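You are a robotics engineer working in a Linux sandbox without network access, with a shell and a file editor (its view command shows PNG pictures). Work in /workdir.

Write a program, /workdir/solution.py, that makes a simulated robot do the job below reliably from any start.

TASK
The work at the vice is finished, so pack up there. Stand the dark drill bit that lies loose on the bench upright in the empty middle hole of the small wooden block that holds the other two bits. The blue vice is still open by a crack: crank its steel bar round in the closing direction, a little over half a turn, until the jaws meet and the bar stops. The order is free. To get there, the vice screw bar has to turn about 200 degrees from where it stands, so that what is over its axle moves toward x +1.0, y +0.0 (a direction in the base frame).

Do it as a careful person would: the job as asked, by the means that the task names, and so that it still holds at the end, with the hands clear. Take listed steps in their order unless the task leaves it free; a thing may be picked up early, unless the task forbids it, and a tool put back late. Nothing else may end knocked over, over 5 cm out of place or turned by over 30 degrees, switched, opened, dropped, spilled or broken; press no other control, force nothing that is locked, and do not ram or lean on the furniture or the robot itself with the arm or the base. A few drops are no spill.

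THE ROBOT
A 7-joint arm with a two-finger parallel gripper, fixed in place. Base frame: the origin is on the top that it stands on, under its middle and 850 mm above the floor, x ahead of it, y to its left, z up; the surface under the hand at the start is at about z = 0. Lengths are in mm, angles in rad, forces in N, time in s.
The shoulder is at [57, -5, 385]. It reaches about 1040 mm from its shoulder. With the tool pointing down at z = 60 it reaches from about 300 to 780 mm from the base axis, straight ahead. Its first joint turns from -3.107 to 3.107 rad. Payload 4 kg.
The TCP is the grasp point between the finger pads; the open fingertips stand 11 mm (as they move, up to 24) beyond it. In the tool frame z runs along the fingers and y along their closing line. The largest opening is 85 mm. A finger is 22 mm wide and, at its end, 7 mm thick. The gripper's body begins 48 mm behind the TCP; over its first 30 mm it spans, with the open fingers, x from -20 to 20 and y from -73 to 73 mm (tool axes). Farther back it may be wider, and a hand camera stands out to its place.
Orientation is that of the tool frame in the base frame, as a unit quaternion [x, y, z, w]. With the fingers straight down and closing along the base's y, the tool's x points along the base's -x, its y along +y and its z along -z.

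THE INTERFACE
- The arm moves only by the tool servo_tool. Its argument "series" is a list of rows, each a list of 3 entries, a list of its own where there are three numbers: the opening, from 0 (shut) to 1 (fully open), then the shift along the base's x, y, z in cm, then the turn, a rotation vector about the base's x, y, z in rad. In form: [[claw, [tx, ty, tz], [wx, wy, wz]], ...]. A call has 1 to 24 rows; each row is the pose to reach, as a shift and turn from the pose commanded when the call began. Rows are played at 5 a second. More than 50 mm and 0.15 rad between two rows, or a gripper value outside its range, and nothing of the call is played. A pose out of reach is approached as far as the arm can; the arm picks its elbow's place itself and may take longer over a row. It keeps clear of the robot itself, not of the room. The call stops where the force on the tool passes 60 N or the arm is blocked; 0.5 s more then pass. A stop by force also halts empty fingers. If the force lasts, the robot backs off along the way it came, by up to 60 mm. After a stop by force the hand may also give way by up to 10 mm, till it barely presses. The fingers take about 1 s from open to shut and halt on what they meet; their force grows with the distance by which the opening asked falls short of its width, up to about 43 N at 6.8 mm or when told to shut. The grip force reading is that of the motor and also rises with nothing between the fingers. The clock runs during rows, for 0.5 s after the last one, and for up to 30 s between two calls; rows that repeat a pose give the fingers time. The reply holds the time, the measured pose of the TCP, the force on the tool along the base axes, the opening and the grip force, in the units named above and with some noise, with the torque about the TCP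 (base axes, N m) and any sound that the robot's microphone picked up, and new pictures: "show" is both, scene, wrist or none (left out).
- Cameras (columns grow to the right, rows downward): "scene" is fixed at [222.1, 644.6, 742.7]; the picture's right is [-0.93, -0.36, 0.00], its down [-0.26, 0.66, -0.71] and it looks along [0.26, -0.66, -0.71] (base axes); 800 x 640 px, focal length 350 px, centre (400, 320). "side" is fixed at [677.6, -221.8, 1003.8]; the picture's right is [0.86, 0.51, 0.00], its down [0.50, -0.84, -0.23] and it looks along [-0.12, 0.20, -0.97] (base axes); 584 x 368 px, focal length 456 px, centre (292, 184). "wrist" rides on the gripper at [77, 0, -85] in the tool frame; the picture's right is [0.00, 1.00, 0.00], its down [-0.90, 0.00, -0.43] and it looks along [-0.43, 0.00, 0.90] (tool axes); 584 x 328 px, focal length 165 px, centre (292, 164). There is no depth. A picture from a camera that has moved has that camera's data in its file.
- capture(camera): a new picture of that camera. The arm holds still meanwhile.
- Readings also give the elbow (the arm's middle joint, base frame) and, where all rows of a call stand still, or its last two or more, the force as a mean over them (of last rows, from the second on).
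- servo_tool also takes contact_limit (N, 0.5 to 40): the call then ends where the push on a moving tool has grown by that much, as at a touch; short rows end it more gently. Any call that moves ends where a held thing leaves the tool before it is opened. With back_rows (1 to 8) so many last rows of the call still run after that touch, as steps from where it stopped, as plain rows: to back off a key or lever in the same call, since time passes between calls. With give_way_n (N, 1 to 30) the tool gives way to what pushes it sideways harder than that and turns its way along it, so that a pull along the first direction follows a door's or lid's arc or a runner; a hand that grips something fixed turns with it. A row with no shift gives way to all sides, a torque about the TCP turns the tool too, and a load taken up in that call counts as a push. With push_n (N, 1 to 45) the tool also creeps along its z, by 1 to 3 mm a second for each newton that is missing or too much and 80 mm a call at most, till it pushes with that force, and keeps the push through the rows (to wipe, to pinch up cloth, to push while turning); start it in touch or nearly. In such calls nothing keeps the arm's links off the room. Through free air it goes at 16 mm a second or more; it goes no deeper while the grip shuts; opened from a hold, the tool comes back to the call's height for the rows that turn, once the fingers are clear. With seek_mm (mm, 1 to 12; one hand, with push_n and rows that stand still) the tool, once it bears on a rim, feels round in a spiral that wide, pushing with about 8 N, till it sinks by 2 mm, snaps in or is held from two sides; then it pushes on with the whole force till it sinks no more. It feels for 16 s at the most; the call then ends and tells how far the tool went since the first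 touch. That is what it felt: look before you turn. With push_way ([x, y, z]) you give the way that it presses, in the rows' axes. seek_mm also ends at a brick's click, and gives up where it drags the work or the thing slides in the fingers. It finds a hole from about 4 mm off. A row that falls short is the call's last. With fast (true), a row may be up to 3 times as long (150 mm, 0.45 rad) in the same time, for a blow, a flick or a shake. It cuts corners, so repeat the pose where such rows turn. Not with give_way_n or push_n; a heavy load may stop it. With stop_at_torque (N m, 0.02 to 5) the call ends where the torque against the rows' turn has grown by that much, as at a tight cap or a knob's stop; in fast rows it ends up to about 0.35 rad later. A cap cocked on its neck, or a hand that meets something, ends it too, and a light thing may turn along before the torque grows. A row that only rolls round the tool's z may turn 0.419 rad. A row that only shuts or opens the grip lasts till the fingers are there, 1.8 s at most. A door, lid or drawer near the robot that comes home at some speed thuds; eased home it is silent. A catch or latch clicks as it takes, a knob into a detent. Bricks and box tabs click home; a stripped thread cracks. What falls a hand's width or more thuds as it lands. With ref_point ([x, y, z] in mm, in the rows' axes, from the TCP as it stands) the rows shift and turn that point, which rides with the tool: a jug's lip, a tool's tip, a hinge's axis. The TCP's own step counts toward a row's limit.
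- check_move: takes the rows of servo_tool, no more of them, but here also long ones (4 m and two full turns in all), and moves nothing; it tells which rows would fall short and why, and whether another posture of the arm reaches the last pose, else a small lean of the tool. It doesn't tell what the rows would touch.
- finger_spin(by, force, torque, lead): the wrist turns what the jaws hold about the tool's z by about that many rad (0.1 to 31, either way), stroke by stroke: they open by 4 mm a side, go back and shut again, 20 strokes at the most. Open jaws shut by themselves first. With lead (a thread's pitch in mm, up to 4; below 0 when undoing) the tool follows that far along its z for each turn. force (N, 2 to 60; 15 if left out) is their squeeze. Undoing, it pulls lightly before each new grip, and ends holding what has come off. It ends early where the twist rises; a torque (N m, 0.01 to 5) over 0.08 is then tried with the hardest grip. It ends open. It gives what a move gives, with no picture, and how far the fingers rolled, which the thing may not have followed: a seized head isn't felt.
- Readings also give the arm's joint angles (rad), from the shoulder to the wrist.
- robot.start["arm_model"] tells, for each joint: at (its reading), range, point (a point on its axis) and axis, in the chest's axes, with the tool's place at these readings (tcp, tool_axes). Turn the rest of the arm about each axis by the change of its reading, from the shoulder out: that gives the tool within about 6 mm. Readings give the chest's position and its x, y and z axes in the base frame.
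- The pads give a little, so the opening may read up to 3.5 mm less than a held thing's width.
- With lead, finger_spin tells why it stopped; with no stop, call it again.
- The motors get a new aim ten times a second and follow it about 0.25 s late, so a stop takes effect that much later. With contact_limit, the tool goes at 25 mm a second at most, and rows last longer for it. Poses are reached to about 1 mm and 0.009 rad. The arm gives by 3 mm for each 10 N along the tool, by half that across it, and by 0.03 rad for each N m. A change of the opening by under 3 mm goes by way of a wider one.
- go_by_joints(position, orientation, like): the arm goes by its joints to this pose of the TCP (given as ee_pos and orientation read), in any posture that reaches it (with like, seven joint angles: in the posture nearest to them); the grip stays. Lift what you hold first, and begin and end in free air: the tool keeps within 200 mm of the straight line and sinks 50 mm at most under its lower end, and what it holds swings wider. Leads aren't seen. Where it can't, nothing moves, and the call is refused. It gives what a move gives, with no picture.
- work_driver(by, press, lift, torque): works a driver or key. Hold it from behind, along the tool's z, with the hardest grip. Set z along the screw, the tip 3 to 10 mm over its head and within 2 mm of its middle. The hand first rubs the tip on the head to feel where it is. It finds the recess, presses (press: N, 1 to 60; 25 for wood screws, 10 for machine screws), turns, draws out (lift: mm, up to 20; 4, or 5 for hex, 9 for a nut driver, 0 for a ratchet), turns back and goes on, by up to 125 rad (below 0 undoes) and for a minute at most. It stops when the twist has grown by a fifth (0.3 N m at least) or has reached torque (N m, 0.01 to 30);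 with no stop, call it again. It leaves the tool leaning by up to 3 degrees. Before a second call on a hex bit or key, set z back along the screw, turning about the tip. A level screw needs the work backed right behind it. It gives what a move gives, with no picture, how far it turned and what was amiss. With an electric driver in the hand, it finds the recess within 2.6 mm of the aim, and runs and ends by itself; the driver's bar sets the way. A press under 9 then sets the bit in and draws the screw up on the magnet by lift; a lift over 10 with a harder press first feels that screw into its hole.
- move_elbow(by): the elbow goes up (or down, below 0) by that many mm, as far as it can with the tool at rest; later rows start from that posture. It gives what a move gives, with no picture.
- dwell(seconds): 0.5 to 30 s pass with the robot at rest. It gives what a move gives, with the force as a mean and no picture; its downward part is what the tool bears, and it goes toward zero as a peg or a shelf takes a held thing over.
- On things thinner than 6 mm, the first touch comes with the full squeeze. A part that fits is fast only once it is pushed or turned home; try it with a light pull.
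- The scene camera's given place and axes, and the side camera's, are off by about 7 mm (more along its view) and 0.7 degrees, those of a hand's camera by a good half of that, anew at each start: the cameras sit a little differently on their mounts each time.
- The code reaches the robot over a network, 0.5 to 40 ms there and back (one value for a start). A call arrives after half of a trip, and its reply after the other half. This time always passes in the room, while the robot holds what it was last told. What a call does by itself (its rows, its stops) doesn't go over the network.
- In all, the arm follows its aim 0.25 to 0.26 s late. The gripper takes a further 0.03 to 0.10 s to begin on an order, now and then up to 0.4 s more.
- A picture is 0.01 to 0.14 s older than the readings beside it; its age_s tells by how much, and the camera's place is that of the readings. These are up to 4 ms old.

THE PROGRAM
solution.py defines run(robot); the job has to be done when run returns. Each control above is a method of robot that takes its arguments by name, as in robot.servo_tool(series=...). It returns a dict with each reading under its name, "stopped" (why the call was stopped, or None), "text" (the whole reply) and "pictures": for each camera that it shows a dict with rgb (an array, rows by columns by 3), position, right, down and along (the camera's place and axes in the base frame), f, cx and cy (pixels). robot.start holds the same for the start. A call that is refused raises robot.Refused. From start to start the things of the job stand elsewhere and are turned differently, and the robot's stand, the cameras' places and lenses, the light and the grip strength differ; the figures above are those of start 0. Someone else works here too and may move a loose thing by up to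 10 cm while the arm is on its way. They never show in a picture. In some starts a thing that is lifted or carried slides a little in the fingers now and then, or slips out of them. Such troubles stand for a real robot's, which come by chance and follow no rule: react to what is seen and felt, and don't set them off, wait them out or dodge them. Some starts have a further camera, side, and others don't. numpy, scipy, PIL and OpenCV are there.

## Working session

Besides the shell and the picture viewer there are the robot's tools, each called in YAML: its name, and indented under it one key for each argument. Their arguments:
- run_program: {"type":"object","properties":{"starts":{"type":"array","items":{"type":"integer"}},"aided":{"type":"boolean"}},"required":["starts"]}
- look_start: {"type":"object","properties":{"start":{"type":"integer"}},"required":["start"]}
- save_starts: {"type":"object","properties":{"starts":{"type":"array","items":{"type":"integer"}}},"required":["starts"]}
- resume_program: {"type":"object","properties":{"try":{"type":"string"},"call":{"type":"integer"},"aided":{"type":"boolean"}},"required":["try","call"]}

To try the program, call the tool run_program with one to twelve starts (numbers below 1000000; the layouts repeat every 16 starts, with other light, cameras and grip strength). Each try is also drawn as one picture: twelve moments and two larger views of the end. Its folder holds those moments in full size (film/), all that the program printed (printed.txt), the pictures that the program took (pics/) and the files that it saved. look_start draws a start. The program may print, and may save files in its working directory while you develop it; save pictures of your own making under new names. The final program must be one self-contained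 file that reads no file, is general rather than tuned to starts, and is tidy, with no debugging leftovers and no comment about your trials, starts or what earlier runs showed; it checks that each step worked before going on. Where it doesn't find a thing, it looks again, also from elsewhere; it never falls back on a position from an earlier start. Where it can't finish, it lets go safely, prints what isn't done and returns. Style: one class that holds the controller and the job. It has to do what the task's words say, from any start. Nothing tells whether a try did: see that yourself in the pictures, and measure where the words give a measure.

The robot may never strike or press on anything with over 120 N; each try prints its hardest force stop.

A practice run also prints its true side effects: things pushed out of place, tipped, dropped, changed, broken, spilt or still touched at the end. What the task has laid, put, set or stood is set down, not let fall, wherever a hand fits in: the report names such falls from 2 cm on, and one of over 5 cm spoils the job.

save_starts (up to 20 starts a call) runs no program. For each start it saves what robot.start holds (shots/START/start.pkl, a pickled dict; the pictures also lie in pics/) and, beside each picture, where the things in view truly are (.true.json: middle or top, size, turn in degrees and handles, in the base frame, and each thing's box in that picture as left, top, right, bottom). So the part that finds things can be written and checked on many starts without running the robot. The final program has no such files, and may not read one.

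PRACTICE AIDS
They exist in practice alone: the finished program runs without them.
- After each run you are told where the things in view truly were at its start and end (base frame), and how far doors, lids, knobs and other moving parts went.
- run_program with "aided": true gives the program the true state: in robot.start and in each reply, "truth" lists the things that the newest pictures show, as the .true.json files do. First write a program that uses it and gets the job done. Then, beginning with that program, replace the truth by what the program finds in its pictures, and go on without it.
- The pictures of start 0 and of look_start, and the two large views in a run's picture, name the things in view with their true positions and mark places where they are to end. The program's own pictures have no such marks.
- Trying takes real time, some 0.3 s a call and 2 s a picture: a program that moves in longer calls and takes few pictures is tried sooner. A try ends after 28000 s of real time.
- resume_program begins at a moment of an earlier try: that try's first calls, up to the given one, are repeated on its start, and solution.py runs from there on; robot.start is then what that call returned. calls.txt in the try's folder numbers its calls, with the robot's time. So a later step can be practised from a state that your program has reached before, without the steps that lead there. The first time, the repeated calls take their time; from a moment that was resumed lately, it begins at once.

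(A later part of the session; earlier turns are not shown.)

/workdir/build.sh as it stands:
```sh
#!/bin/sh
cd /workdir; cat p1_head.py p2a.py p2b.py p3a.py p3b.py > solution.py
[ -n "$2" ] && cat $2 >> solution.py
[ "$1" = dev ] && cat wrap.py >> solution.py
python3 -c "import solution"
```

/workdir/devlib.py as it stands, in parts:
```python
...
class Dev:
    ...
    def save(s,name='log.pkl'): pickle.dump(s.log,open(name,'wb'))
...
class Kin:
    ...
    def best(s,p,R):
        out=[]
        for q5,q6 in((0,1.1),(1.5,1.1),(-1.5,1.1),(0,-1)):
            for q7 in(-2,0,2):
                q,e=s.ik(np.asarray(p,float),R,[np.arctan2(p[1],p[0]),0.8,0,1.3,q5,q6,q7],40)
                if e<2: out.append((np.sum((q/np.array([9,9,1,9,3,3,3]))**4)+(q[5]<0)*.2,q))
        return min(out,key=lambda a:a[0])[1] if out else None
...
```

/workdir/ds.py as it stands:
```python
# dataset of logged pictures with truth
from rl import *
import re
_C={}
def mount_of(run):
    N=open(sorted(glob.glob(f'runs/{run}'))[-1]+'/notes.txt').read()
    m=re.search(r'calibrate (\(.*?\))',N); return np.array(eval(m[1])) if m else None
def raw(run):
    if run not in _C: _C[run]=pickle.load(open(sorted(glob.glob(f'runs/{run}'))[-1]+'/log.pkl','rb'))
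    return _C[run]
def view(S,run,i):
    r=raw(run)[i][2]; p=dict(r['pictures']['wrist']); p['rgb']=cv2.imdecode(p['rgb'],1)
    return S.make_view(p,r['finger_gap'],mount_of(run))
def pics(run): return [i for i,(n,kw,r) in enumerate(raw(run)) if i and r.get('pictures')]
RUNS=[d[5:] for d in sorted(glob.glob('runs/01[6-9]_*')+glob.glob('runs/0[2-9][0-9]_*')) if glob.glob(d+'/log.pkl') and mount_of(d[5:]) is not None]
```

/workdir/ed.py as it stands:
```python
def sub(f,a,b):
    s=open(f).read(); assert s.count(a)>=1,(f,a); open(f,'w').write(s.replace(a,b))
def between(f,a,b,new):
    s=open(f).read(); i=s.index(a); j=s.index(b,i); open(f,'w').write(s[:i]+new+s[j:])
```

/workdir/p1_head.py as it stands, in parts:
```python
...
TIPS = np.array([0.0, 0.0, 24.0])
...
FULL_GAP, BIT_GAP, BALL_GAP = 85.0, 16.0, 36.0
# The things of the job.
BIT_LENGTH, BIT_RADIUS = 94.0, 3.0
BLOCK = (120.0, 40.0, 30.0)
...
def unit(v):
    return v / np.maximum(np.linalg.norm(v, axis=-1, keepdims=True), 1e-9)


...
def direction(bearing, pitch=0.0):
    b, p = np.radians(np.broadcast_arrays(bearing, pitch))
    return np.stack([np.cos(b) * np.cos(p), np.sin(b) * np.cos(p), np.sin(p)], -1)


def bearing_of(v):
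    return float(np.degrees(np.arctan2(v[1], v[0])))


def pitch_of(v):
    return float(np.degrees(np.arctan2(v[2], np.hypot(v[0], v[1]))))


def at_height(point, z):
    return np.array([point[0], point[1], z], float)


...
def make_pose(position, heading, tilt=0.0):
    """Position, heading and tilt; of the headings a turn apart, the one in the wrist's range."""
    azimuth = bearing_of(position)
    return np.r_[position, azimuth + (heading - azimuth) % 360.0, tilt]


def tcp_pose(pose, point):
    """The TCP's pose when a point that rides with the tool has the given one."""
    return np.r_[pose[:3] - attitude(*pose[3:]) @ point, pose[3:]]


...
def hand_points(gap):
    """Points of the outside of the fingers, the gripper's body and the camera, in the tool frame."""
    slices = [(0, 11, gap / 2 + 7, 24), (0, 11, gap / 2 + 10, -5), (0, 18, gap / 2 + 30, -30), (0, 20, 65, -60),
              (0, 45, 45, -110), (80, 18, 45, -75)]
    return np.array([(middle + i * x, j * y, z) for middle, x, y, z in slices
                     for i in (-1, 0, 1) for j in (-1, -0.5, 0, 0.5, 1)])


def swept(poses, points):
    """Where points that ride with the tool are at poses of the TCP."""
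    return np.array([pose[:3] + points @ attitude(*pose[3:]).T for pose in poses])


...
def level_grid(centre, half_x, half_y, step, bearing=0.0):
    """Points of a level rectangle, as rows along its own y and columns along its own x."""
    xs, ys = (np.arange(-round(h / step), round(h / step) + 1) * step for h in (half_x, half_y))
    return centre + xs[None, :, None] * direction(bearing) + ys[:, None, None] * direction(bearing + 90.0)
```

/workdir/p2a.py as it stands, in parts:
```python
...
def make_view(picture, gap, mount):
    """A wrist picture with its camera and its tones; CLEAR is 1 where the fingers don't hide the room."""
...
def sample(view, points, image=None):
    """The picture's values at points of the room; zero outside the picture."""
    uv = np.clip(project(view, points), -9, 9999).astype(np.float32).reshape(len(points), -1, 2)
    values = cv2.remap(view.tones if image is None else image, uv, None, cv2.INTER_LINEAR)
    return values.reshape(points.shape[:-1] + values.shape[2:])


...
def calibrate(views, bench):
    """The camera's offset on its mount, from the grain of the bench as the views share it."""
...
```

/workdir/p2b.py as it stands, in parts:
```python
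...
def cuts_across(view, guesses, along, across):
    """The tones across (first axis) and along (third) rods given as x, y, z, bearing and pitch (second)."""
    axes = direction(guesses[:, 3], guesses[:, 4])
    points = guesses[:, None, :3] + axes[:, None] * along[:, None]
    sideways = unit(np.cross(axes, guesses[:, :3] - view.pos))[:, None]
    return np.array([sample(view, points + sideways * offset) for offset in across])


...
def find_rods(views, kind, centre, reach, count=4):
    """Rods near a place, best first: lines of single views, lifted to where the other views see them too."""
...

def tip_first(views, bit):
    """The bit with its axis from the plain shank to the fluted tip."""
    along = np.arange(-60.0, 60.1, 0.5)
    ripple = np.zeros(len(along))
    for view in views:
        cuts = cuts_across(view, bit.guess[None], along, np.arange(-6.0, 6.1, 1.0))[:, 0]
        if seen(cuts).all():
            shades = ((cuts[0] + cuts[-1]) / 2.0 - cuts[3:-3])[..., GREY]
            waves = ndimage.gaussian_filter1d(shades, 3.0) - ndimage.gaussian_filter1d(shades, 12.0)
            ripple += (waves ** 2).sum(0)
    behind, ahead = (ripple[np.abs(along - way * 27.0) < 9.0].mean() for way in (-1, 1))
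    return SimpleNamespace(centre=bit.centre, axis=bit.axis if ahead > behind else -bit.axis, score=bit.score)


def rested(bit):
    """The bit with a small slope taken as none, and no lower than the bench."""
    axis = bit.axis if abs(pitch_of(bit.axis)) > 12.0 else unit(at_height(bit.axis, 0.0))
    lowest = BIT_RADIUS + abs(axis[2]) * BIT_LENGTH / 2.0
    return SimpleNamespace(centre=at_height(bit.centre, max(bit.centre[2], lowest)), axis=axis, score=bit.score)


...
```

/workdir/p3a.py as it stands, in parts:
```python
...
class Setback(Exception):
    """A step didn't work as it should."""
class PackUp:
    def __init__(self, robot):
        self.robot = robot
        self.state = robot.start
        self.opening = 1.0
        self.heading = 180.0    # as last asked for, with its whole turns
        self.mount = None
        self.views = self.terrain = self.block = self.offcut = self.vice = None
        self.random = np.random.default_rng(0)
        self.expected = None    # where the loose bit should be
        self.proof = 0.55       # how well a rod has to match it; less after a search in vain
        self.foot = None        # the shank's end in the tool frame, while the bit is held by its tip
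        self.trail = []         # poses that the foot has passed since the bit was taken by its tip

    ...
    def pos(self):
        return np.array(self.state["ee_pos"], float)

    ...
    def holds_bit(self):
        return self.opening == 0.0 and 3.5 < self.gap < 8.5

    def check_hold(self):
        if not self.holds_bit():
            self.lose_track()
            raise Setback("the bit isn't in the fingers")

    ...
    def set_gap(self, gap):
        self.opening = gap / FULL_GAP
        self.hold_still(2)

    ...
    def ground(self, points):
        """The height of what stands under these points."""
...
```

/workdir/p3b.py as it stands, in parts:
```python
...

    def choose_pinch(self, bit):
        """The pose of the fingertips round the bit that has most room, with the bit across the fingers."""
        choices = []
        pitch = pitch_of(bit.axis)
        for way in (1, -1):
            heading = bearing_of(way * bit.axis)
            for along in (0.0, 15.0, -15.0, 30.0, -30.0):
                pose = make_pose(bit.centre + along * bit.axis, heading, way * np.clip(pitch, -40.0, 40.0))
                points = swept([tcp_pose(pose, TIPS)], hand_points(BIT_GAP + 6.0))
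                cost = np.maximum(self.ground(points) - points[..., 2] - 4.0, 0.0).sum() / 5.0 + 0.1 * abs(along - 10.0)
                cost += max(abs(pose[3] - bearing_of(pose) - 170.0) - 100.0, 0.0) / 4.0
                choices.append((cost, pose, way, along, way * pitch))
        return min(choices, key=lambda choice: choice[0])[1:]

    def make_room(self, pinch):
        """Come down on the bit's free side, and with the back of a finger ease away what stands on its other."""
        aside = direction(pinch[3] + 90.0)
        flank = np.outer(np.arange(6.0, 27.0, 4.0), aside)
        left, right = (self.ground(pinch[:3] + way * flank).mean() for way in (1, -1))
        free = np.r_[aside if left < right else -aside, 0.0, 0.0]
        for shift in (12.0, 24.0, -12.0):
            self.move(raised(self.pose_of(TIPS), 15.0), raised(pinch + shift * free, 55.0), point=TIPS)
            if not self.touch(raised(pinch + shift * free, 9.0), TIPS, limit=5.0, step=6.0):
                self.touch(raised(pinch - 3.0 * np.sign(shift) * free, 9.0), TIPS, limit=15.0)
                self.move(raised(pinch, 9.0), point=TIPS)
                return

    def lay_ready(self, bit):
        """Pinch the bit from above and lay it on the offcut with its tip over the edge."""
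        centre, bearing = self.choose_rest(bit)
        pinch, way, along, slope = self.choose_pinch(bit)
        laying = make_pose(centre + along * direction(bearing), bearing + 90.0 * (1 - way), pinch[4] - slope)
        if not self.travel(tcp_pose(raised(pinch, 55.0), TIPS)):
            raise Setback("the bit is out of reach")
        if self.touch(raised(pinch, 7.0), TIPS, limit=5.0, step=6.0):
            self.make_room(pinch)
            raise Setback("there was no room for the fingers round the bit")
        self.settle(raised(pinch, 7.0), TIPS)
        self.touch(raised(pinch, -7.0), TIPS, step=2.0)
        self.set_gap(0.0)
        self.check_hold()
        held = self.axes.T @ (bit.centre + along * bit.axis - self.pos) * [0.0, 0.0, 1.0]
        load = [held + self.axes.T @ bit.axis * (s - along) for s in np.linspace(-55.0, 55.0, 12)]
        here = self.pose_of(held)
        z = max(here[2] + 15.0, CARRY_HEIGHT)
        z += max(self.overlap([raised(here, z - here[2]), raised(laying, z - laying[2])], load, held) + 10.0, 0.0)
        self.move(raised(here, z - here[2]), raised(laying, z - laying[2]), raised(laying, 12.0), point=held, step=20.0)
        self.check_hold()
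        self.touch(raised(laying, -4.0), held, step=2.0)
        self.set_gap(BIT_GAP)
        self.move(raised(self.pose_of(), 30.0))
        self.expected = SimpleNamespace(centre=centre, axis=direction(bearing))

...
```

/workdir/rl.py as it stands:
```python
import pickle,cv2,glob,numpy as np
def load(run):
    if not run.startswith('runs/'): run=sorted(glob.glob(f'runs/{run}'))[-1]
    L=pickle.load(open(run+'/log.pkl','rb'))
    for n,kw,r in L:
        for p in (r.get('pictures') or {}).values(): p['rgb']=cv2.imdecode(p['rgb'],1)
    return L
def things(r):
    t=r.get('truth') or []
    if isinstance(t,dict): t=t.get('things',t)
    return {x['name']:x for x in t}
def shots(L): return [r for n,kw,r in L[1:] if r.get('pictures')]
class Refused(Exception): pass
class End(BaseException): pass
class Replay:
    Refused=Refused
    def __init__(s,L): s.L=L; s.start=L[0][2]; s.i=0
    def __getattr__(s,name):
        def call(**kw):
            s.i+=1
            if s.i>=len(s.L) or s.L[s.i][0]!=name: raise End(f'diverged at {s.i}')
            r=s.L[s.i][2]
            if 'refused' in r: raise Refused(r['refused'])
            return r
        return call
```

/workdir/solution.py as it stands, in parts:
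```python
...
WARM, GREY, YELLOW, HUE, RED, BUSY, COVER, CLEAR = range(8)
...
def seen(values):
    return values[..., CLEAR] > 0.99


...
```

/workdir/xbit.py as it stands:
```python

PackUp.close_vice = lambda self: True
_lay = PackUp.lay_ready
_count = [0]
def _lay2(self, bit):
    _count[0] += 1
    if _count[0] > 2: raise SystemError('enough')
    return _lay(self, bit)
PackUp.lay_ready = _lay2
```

```bash
cd /workdir && ./build.sh; cat mkex.py | cut -c1-220 | head -30; python3 - <<'E'
import rl,pickle
L=rl.load('026_start73')
print(rl.things(rl.shots(L)[15]).get('medium drill bit'))
E=pickle.load(open('ex.pkl','rb')); print(type(E),len(E)); e=E[0] if isinstance(E,list) else next(iter(E.values())); print(type(e), (e.keys() if isinstance(e,dict) else len(e)))
E
ls runs | sed 's/_start.*//' | uniq -c | tr '\n' ';'
```

```text
# collect view sets: kind, run, idx, truth
from ds import *
import solution as S
out=[]
for run in RUNS:
    L=raw(run); N=open(f'runs/{run}/notes.txt').read().split('\n')
    P=pics(run); seen=set()
    for l in N:
        m=re.match(r'#(\d+) (loose_bits|lying_bits|survey)',l)
        if not m: continue
        c=int(m[1]); Q=[i for i in P if i<=c]
        r=L[Q[-1]][2]; cam=np.array(r['pictures']['wrist']['position'])
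        if m[2]=='survey': kind,idx='survey',Q[-9:]
        elif r['finger_gap']>30: continue
        else:
            z=[L[i][2]['pictures']['wrist']['position'][2] for i in Q[-4:]]
            c4=[np.array(L[i][2]['pictures']['wrist']['position']) for i in Q[-4:]]
            d=np.linalg.norm((c4[-1]-c4[-2])[:2])
            if run>='019':
                k=len(L[Q[-3]][0]) and max(z[1:])<262 and np.linalg.norm((c4[-1]-c4[-3])[:2])<135
                if k: kind,idx='close',Q[-3:]
                elif min(z)>255: kind,idx='near',Q[-4:]
                else: continue
            elif abs(d-100)<8: kind,idx='close',Q[-2:]
            elif len(z)==4 and np.ptp(z)<15 and min(z)>270: kind,idx='near',Q[-4:]
            else: continue
        T=[things(L[i][2]).get('medium drill bit') for i in idx]; T=[t for t in T if t]
        if not T or (run,idx[-1])==('017_start7',130): continue
        t=T[-1]; cams=np.array([L[i][2]['pictures']['wrist']['position'] for i in idx])
        loose=t['tilt']>10 or t['centre'][2]!=55
{'name': 'medium drill bit', 'centre': [479.0, -76.0, 27.0], 'size': [6.0, 6.0, 94.0], 'yaw': -168.0, 'tilt': 123, 'foot_top_z': [-2.0, 56.0]}
<class 'list'> 328
<class 'tuple'> 4
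      1 002;      1 003;      1 004;      1 005;      4 006;      2 007;      2 008;      2 009;      1 010;      2 011;     10 012;      1 013;      1 014;      1 015;      6 016;      5 017;      6 018;      4 019;      3 020;     10 021;      3 022;     12 023;     12 024;     12 025;      1 026;
```

```bash
cd /workdir && cat > mktip.py <<'E'
import json,glob,sys,pickle,numpy as np,keep_025 as S
from PIL import Image
from multiprocessing import Pool
num=lambda f:int(f.split('/')[-1].split('_')[0])
def pic(f):
    d=json.load(open(f[:-3]+'json')); d['rgb']=np.array(Image.open(f).convert('RGB')); return d
def one(R):
    fs=sorted(glob.glob(R+'/pics/*_wrist.png'),key=num)[1:]
    if len(fs)<15: return []
    m=S.calibrate([S.make_view(pic(f),85,np.zeros(6)) for f in fs[:9]],S.BENCH)
    vs=[(num(f),S.make_view(pic(f),16,m)) for f in fs[9:]]; out=[]
    for i,(n,v) in enumerate(vs[:-3]):
        trio=[w for _,w in vs[i:i+3]]; nx=vs[i+3][0]
        c=np.mean([w.pos for w in trio],0)
        if nx-vs[i+2][0]>9 and all(185<w.pos[2]<275 and np.linalg.norm(w.pos-c)<75 for w in trio) and c[1]<120:
            r=S.find_rods(trio,S.BIT,S.at_height(c,10),100.,count=3)
            if r and r[0].score>0.55:
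                g=r[0].guess; along=np.arange(-60,60.1,.5); across=np.arange(-9,9.1,.5)
                cuts=np.array([S.cuts_across(w,g[None],along,across)[:,0] for w in trio])
                ax=S.direction(g[3],g[4]); pts=g[:3]+along[:,None]*ax
                rgb=np.array([[S.sample(w,(pts+S.unit(np.cross(ax,g[:3]-w.pos))*o)[None],w.rgb)[0] for o in across] for w in trio])
                old=S.tip_first(trio,r[0]).axis@ax>0
                out.append(dict(run=R[5:],n=n,guess=g,cuts=cuts[...,[S.GREY,S.CLEAR]].astype('f4'),rgb=rgb.astype('u1'),old=old))
    return out
if __name__=='__main__':
    Rs=[r for k in('017','018','019','020','021','023','024','025','026') for r in sorted(glob.glob(f'runs/{k}_*'))]
    with Pool(4) as p: E=sum(p.map(one,Rs,1),[])
    pickle.dump(E,open('tips.pkl','wb')); print(len(E))
E
nproc; time OMP_NUM_THREADS=1 python3 mktip.py
```

```text
2
Still running in the background as job /tmp/bash_jobs.1000/184a1cc7ef6e (pid 7180).
```

```bash
cat /tmp/bash_jobs.1000/184a1cc7ef6e/stdout /tmp/bash_jobs.1000/184a1cc7ef6e/stderr | tail -5; ps -eo pid,pcpu,time,rss,cmd | grep mktip | grep -v grep; ls -la /workdir/tips.pkl
```

```text
2
```

```bash
kill -- -$(cat /tmp/bash_jobs.1000/184a1cc7ef6e/pid); cd /workdir && python3 - <<'E'
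from ed import *
sub('mktip.py',"vs=[(num(f),S.make_view(pic(f),16,m)) for f in fs[9:]]","vs=[(num(f),S.SimpleNamespace(f=f,pos=np.array(json.load(open(f[:-3]+'json'))['position']))) for f in fs[9:]]")
sub('mktip.py',"            r=S.find_rods(","            trio=[S.make_view(pic(w.f),16,m) for w in trio]\n            r=S.find_rods(")
sub('mktip.py',"    with Pool(4) as p: E=sum(p.map(one,Rs,1),[])","    E=sum(map(one,Rs),[])")
E
time timeout 560 python3 mktip.py
```

```text
176
real	3m43.679s
user	3m52.228s
sys	0m4.482s
```

```bash
cd /workdir && cat > ttip.py <<'E'
import pickle,numpy as np
from scipy import ndimage
E=pickle.load(open('tips.pkl','rb')); along=np.arange(-60,60.1,.5)
def known(e):
    g=e['guess']
    if min(np.hypot(g[0]-x,g[1]+29) for x in(651,601))<4 and abs(abs(np.sin(np.radians(g[3])))-1)<.002: return np.sin(np.radians(g[3]))>0
def shades(e):
    for c in e['cuts']:
        c=c[6:-6:2]
        if (c[...,1]>.99).all(): yield ((c[0]+c[-1])/2-c[3:-3])[...,0], (c[0]+c[-1])[...,0]/2
def old(e):
    r=sum(((ndimage.gaussian_filter1d(s,3.)-ndimage.gaussian_filter1d(s,12.))**2).sum(0) for s,_ in shades(e))+0*along+1e-9
    return np.log(r[np.abs(along-27)<9].mean()/r[np.abs(along+27)<9].mean())
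if __name__=='__main__':
    K=[e for e in E if known(e) is not None]; print(len(K),'known; old right',sum(e['old']==known(e) for e in K))
    for P in (8,10,12,14,16,18,20,22,25,30):
        o=[]
        for side in(1,-1):
            v=[]
            for e in K:
                w=side*(1 if known(e) else -1); win=np.clip(1-((along-w*24)/22)**2,0,None)
                v.append(sum((np.abs(((s-(s*win).sum(1,keepdims=True)/win.sum())*win*np.exp(2j*np.pi*along/P)).sum(1))**2).sum() for s,_ in shades(e)))
            o.append(np.median(v))
        print(P,np.round(o))
    m=np.array([old(e) for e in E]); print(np.sort(np.abs(m))[:40].round(1))
E
python3 ttip.py
```

```text
50 known; old right 50
8 [72. 48.]
10 [107.  97.]
12 [148. 129.]
14 [360. 173.]
16 [979. 188.]
18 [1604.  170.]
20 [1822.  167.]
22 [1677.  221.]
25 [1224.  364.]
30 [746. 568.]
[0.  0.  0.  0.1 0.1 0.3 0.3 0.3 0.3 0.3 0.3 0.4 0.4 0.4 0.4 0.5 0.6 0.6
 0.6 0.7 0.7 0.7 0.7 0.7 0.8 0.8 0.9 0.9 0.9 0.9 1.  1.  1.  1.  1.1 1.1
 1.1 1.1 1.1 1.1]
```

```bash
cd /workdir && cat > ttip2.py <<'E'
from ttip import *
from PIL import Image,ImageDraw
def new(e,lo=2,hi=43,P=20.):
    f=[]
    for way in(1,-1):
        k=(way*along>lo)&(way*along<hi); s=along[k]; tot=1e-9
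        for c in e['cuts']:
            c=c[6:-6:2][:,k]
            if not (c[...,1]>.99).all(): continue
            g=c[...,0]
            B=np.c_[np.ones(len(s)),s,g[0],g[-1],np.cos(2*np.pi*s/P),np.sin(2*np.pi*s/P)]
            Q=np.linalg.qr(B)[0]
            tot+=((g[3:-3]@Q[:,-2:])**2).sum()
        f.append(tot)
    return np.log(f[0]/f[1])
o=np.array([old(e) for e in E]); n=np.array([new(e) for e in E])
K=[i for i,e in enumerate(E) if known(e) is not None]
print('known right',sum((n[i]>0)==known(E[i]) for i in K),len(K),'min margin',np.abs(n[K]).min().round(2),'old',np.abs(o[K]).min().round(2))
print(np.sort(np.abs(n))[:30].round(1)); D=[i for i in range(len(E)) if o[i]*n[i]<0 or abs(n[i])<.6]; print(len(D),'disagree',(o*n<0).sum())
D=sorted(D,key=lambda i:abs(n[i]))[:21]
M=Image.new('RGB',(3*370,7*130))
for j,i in enumerate(D):
    e=E[i]; im=np.vstack([(255*(x[4:-4]/255.)**.7).astype('u1') for x in e['rgb']])
    im=Image.fromarray(im).resize((361,126),Image.BICUBIC); ImageDraw.Draw(im).text((2,0),f"{e['run'][:3]}_{e['run'][9:]} {e['n']} old{o[i]:.1f} new{n[i]:.1f}",fill='cyan'); M.paste(im,(j%3*370,j//3*130))
M.save('v/tips.png')
E
python3 ttip2.py
```

```text
known right 50 50 min margin 0.87 old 1.48
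[0.  0.1 0.2 0.2 0.3 0.4 0.4 0.5 0.5 0.5 0.5 0.5 0.5 0.5 0.6 0.6 0.6 0.6
 0.6 0.6 0.7 0.7 0.7 0.7 0.7 0.7 0.7 0.7 0.7 0.7]
24 disagree 10
```

View /workdir/v/tips.png

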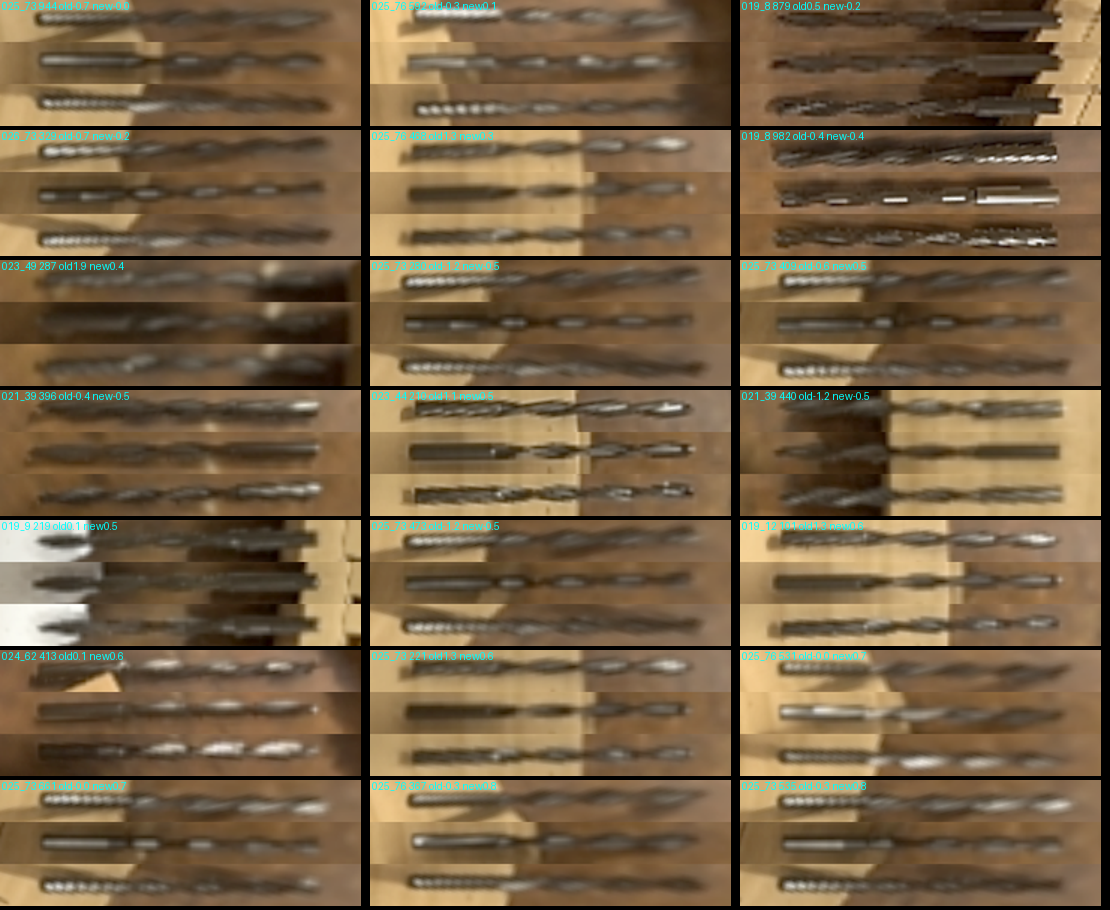

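```bash
cd /workdir && cat > ttip3.py <<'E'
from ttip import *
from PIL import Image,ImageDraw
import sys
def new(e,P=20.,lo=-17,H=43,step=True,rows=slice(3,-3)):
    k=np.abs(along)<H; s=along[k]; f=[]
    for way in(1,-1):
        m=1.*(way*s>lo); tot=1e-9
        for c in e['cuts']:
            c=c[6:-6:2][:,k]
            if not (c[...,1]>.99).all(): continue
            g=c[...,0]
            B=np.c_[np.ones(len(s)),g[0],g[-1],s*s>(lo*lo)*1e9,(s>lo)*step,(s>-lo)*step]
            B=np.c_[B,m*np.cos(2*np.pi*s/P),m*np.sin(2*np.pi*s/P)]
            y=g[rows].T
            r0=y-B[:,:-2]@np.linalg.lstsq(B[:,:-2],y,rcond=None)[0]; r1=y-B@np.linalg.lstsq(B,y,rcond=None)[0]
            tot+=(r0**2).sum()-(r1**2).sum()
        f.append(tot)
    return np.log(f[0]/f[1])
def outer(e,P=20.,lo=19,hi=44):
    f=[]
    for way in(1,-1):
        k=(way*along>lo)&(way*along<hi); s=along[k]; tot=1e-9
        for c in e['cuts']:
            c=c[6:-6:2][:,k]
            if not (c[...,1]>.99).all(): continue
            g=c[...,0]
            Q=np.linalg.qr(np.c_[np.ones(len(s)),s,g[0]+g[-1],np.cos(2*np.pi*s/P),np.sin(2*np.pi*s/P)])[0]
            tot+=((g[3:-3]@Q[:,-2:])**2).sum()
        f.append(tot)
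    return np.log(f[0]/f[1])
o=np.array([old(e) for e in E])
V={'whole':[new(e) for e in E],'whole18':[new(e,P=18.5) for e in E],'nostep':[new(e,step=False) for e in E],'outer':[outer(e) for e in E],'outer18':[outer(e,P=18.5) for e in E]}
V={k:np.array(v) for k,v in V.items()}
vote=np.sign(sum(v/np.median(np.abs(v)) for v in V.values()))
for k,v in dict(V,old=o).items(): z=np.sort(v*vote/np.median(np.abs(v))); print(k,z[:14].round(2))
n=V[sys.argv[1]] if len(sys.argv)>1 else V['whole']
D=sorted(range(len(E)),key=lambda i:n[i]*vote[i])[:12]
M=Image.new('RGB',(3*370,4*130))
for j,i in enumerate(D):
    e=E[i]; im=np.vstack([(255*(x[4:-4]/255.)**.7).astype('u1') for x in e['rgb']])
    if vote[i]<0: im=im[:,::-1]
    im=Image.fromarray(np.ascontiguousarray(im)).resize((361,126),Image.BICUBIC); ImageDraw.Draw(im).text((2,0),f"{e['run'][:3]}_{e['run'][9:]} {e['n']} {n[i]*vote[i]:.2f}",fill='cyan'); M.paste(im,(j%3*370,j//3*130))
M.save('v/tips.png')
E
python3 ttip3.py
```

```text
whole [0.01 0.02 0.07 0.12 0.18 0.23 0.24 0.3  0.39 0.39 0.42 0.43 0.44 0.48]
whole18 [-0.01  0.01  0.22  0.23  0.28  0.32  0.36  0.39  0.39  0.39  0.4   0.42
  0.43  0.43]
nostep [-0.16  0.01  0.07  0.17  0.19  0.26  0.28  0.32  0.33  0.37  0.37  0.39
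  0.41  0.41]
outer [-0.11 -0.05 -0.01  0.09  0.11  0.19  0.23  0.23  0.23  0.26  0.32  0.33
  0.37  0.38]
outer18 [-0.13 -0.02 -0.01  0.1   0.11  0.19  0.19  0.23  0.23  0.24  0.32  0.33
  0.33  0.39]
old [-0.78 -0.45 -0.44 -0.36 -0.31 -0.24 -0.21 -0.21 -0.19 -0.19 -0.18 -0.04
 -0.03 -0.01]
```

View /workdir/v/tips.png

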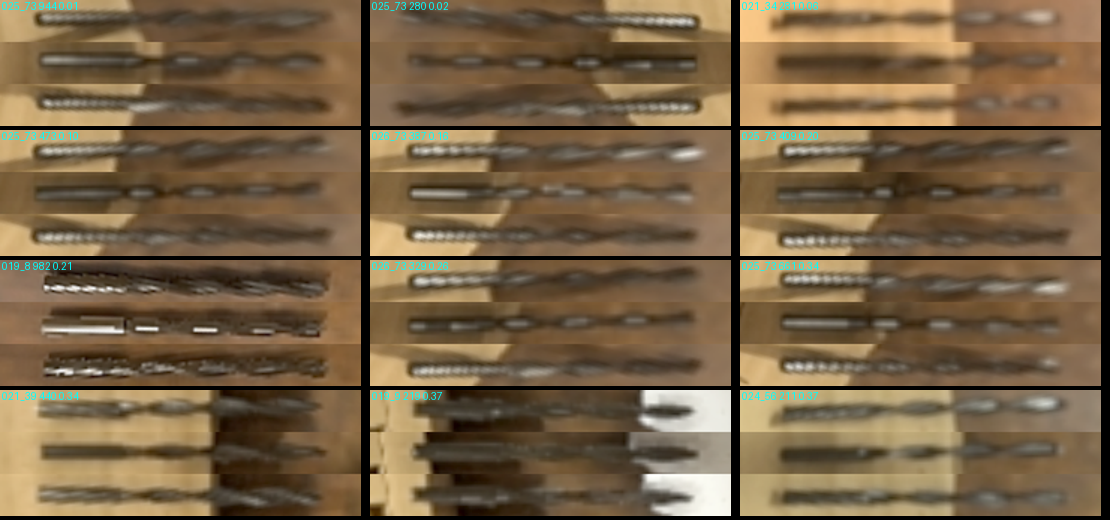

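```bash
cd /workdir && python3 - <<'E'
from ed import *
between('p2b.py','def tip_first(views, bit):','def rested(bit):','''def tip_first(views, bit):
    """The bit with its axis from the plain shank to the tip: the way round that its wavy flutes fit best."""
    along = np.arange(-43.0, 43.1, 0.5)
    wave = direction(360.0 * along / FLUTE_PITCH)[:, :2]
    fluted = [way * along > SHANK_LENGTH - BIT_LENGTH / 2.0 for way in (1, -1)]
    fits = np.zeros(2)
    for view in views:
        cuts = cuts_across(view, bit.guess[None], along, np.arange(-6.0, 6.1, 1.0))[:, 0]
        if seen(cuts).all():
            grey = cuts[..., GREY]
            backdrop = np.column_stack([np.ones(len(along)), grey[0], grey[-1], *fluted])
            for k, part in enumerate(fluted):
                ripples = np.linalg.qr(np.c_[backdrop, part[:, None] * wave])[0][:, -2:]
                fits[k] += np.square(grey[3:-3] @ ripples).sum()
    return SimpleNamespace(centre=bit.centre, axis=bit.axis if fits[0] > fits[1] else -bit.axis, score=bit.score)


''')
sub('p1_head.py','BIT_LENGTH, BIT_RADIUS = 94.0, 3.0','BIT_LENGTH, BIT_RADIUS, SHANK_LENGTH, FLUTE_PITCH = 94.0, 3.0, 30.0, 19.0')
between('p3b.py','    def choose_pinch(self, bit):','    def make_room(self, pinch):','''    def choose_pinch(self, bit):
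        """The pose of the fingertips round the bit that has most room, with the bit across the fingers."""
        def room(pose, points):
            points = swept([tcp_pose(pose, TIPS)], points)
            return points[..., 2] - self.ground(points)

        choices = []
        pitch = pitch_of(bit.axis)
        tip_faces = level_grid(TIPS, 14.0, 16.0, 2.0).reshape(-1, 3)
        for way in (1, -1):
            heading = bearing_of(way * bit.axis)
            for along in (0.0, 15.0, -15.0, 30.0, -30.0):
                pose = make_pose(bit.centre + along * bit.axis, heading, way * np.clip(pitch, -40.0, 40.0))
                cost = np.maximum(-room(pose, hand_points(BIT_GAP + 6.0)) - 4.0, 0.0).sum() / 5.0
                cost += abs(bit.axis[2]) * np.clip(10.0 - room(pose, tip_faces).min(), 0.0, 10.0)
                cost += 4.0 * sum(np.linalg.norm(pose[:3] - miss) < 10.0 for miss in self.misses)
                cost += 0.1 * abs(along - 10.0) + max(abs(pose[3] - bearing_of(pose) - 170.0) - 100.0, 0.0) / 4.0
                choices.append((cost, pose, way, along, way * pitch))
        return min(choices, key=lambda choice: choice[0])[1:]

''')
sub('p3b.py','''        self.set_gap(0.0)
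        self.check_hold()
        held =''','''        self.set_gap(0.0)
        if not self.holds_bit():
            self.misses.append(pinch[:3])
            raise Setback("the fingers missed the bit")
        held =''')
sub('p3a.py','''        self.foot = None        # the shank''','''        self.misses = []        # places where a pinch came up empty
        self.foot = None        # the shank''')
E
./build.sh; awk 'length>120' solution.py; python3 - <<'E'
from ttip import *
import ttip3 as T
last={}
for i,e in enumerate(E):
    if e['run']>='021': last[e['run']]=i
bad=[]
for r,i in last.items():
    g=E[i]['guess']; tip=T.vote[i]*np.sin(np.radians(g[3]))
    if not (g[2]>30 and tip*(g[1]+150)>0): bad.append((r,E[i]['n'],g.round()))
print(len(last),'runs; last look not "ready, tip outward":',bad)
E
./build.sh dev xbit.py; sed -i 's/if _count\[0\] > 2/if _count[0] > 4/' solution.py
```

```text
whole [0.01 0.02 0.07 0.12 0.18 0.23 0.24 0.3  0.39 0.39 0.42 0.43 0.44 0.48]
whole18 [-0.01  0.01  0.22  0.23  0.28  0.32  0.36  0.39  0.39  0.39  0.4   0.42
  0.43  0.43]
nostep [-0.16  0.01  0.07  0.17  0.19  0.26  0.28  0.32  0.33  0.37  0.37  0.39
  0.41  0.41]
outer [-0.11 -0.05 -0.01  0.09  0.11  0.19  0.23  0.23  0.23  0.26  0.32  0.33
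  0.37  0.38]
outer18 [-0.13 -0.02 -0.01  0.1   0.11  0.19  0.19  0.23  0.23  0.24  0.32  0.33
  0.33  0.39]
old [-0.78 -0.45 -0.44 -0.36 -0.31 -0.24 -0.21 -0.21 -0.19 -0.19 -0.18 -0.04
 -0.03 -0.01]
47 runs; last look not "ready, tip outward": [('024_start65', 400, array([ 541., -101.,   34.,   95.,   -1.])), ('026_start73', 387, array([479., -77.,  27.,  74., -35.]))]
```

```bash
cd /workdir && ls && cat build.sh && wc -l p*.py
```

```text
build.sh
cache.py
crop.py
devlib.py
ds.py
e1.py
e2.py
e3.py
e4.py
e5.py
e6.py
e7.py
e8.py
e9.py
ed.py
ex.pkl
fs.py
keep_017.py
keep_020.py
keep_023.py
keep_024.py
keep_025.py
keep_dev_017.py
keep_dev_021.py
mkcuts.py
mkex.py
mktip.py
mont.py
p1_head.py
p2a.py
p2b.py
p3a.py
p3b.py
pics
pv.py
raw.py
rl.py
runs
shots
sn.py
solution.py
start0
summ.py
t1.py
t10.py
t11.py
t12.py
t13.py
t14.py
t15.py
t16.py
t17.py
t18.py
t19.py
t2.py
t20.py
t21.py
t22.py
t3.py
t4.py
t5.py
t6.py
t7.py
t8.py
t9.py
tips.pkl
track.py
ttip.py
ttip2.py
ttip3.py
v
vis1.py
wrap.py
x1.py
xb.sh
xbit.py
xdrop.py
xscen.py
xvice.py
#!/bin/sh
cd /workdir; cat p1_head.py p2a.py p2b.py p3a.py p3b.py > solution.py
[ -n "$2" ] && cat $2 >> solution.py
[ "$1" = dev ] && cat wrap.py >> solution.py
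python3 -c "import solution"
  156 p1_head.py
  162 p2a.py
  290 p2b.py
  200 p3a.py
  456 p3b.py
   14 pv.py
 1278 total
```

```bash
cd /workdir && ls runs/024_start65 runs/024_start65/pics | head -150; cat runs/024_start65/printed.txt
```

```text
runs/024_start65:
calls.txt
film
film.png
pics
printed.txt
solution.py

runs/024_start65/pics:
000_scene.json
000_scene.png
000_side.json
000_side.png
000_wrist.json
000_wrist.png
005_wrist.json
005_wrist.png
007_wrist.json
007_wrist.png
009_wrist.json
009_wrist.png
012_wrist.json
012_wrist.png
014_wrist.json
014_wrist.png
017_wrist.json
017_wrist.png
019_wrist.json
019_wrist.png
021_wrist.json
021_wrist.png
025_wrist.json
025_wrist.png
031_wrist.json
031_wrist.png
038_wrist.json
038_wrist.png
042_wrist.json
042_wrist.png
047_wrist.json
047_wrist.png
053_wrist.json
053_wrist.png
057_wrist.json
057_wrist.png
094_wrist.json
094_wrist.png
098_wrist.json
098_wrist.png
102_wrist.json
102_wrist.png
131_wrist.json
131_wrist.png
137_wrist.json
137_wrist.png
142_wrist.json
142_wrist.png
153_wrist.json
153_wrist.png
157_wrist.json
157_wrist.png
161_wrist.json
161_wrist.png
166_wrist.json
166_wrist.png
172_wrist.json
172_wrist.png
176_wrist.json
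176_wrist.png
181_wrist.json
181_wrist.png
199_wrist.json
199_wrist.png
206_wrist.json
206_wrist.png
210_wrist.json
210_wrist.png
214_wrist.json
214_wrist.png
218_wrist.json
218_wrist.png
223_wrist.json
223_wrist.png
227_wrist.json
227_wrist.png
231_wrist.json
231_wrist.png
237_wrist.json
237_wrist.png
241_wrist.json
241_wrist.png
245_wrist.json
245_wrist.png
265_wrist.json
265_wrist.png
270_wrist.json
270_wrist.png
274_wrist.json
274_wrist.png
278_wrist.json
278_wrist.png
284_wrist.json
284_wrist.png
288_wrist.json
288_wrist.png
292_wrist.json
292_wrist.png
310_wrist.json
310_wrist.png
315_wrist.json
315_wrist.png
320_wrist.json
320_wrist.png
325_wrist.json
325_wrist.png
329_wrist.json
329_wrist.png
333_wrist.json
333_wrist.png
337_wrist.json
337_wrist.png
342_wrist.json
342_wrist.png
347_wrist.json
347_wrist.png
352_wrist.json
352_wrist.png
356_wrist.json
356_wrist.png
380_wrist.json
380_wrist.png
386_wrist.json
386_wrist.png
390_wrist.json
390_wrist.png
395_wrist.json
395_wrist.png
400_wrist.json
400_wrist.png
404_wrist.json
404_wrist.png
408_wrist.json
408_wrist.png
429_wrist.json
429_wrist.png
433_wrist.json
433_wrist.png
438_wrist.json
438_wrist.png
443_wrist.json
Trying again: the bit isn't in the fingers.
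Trying again: the bit isn't in the fingers.
The vice is shut.
The bit stands in its hole.
```

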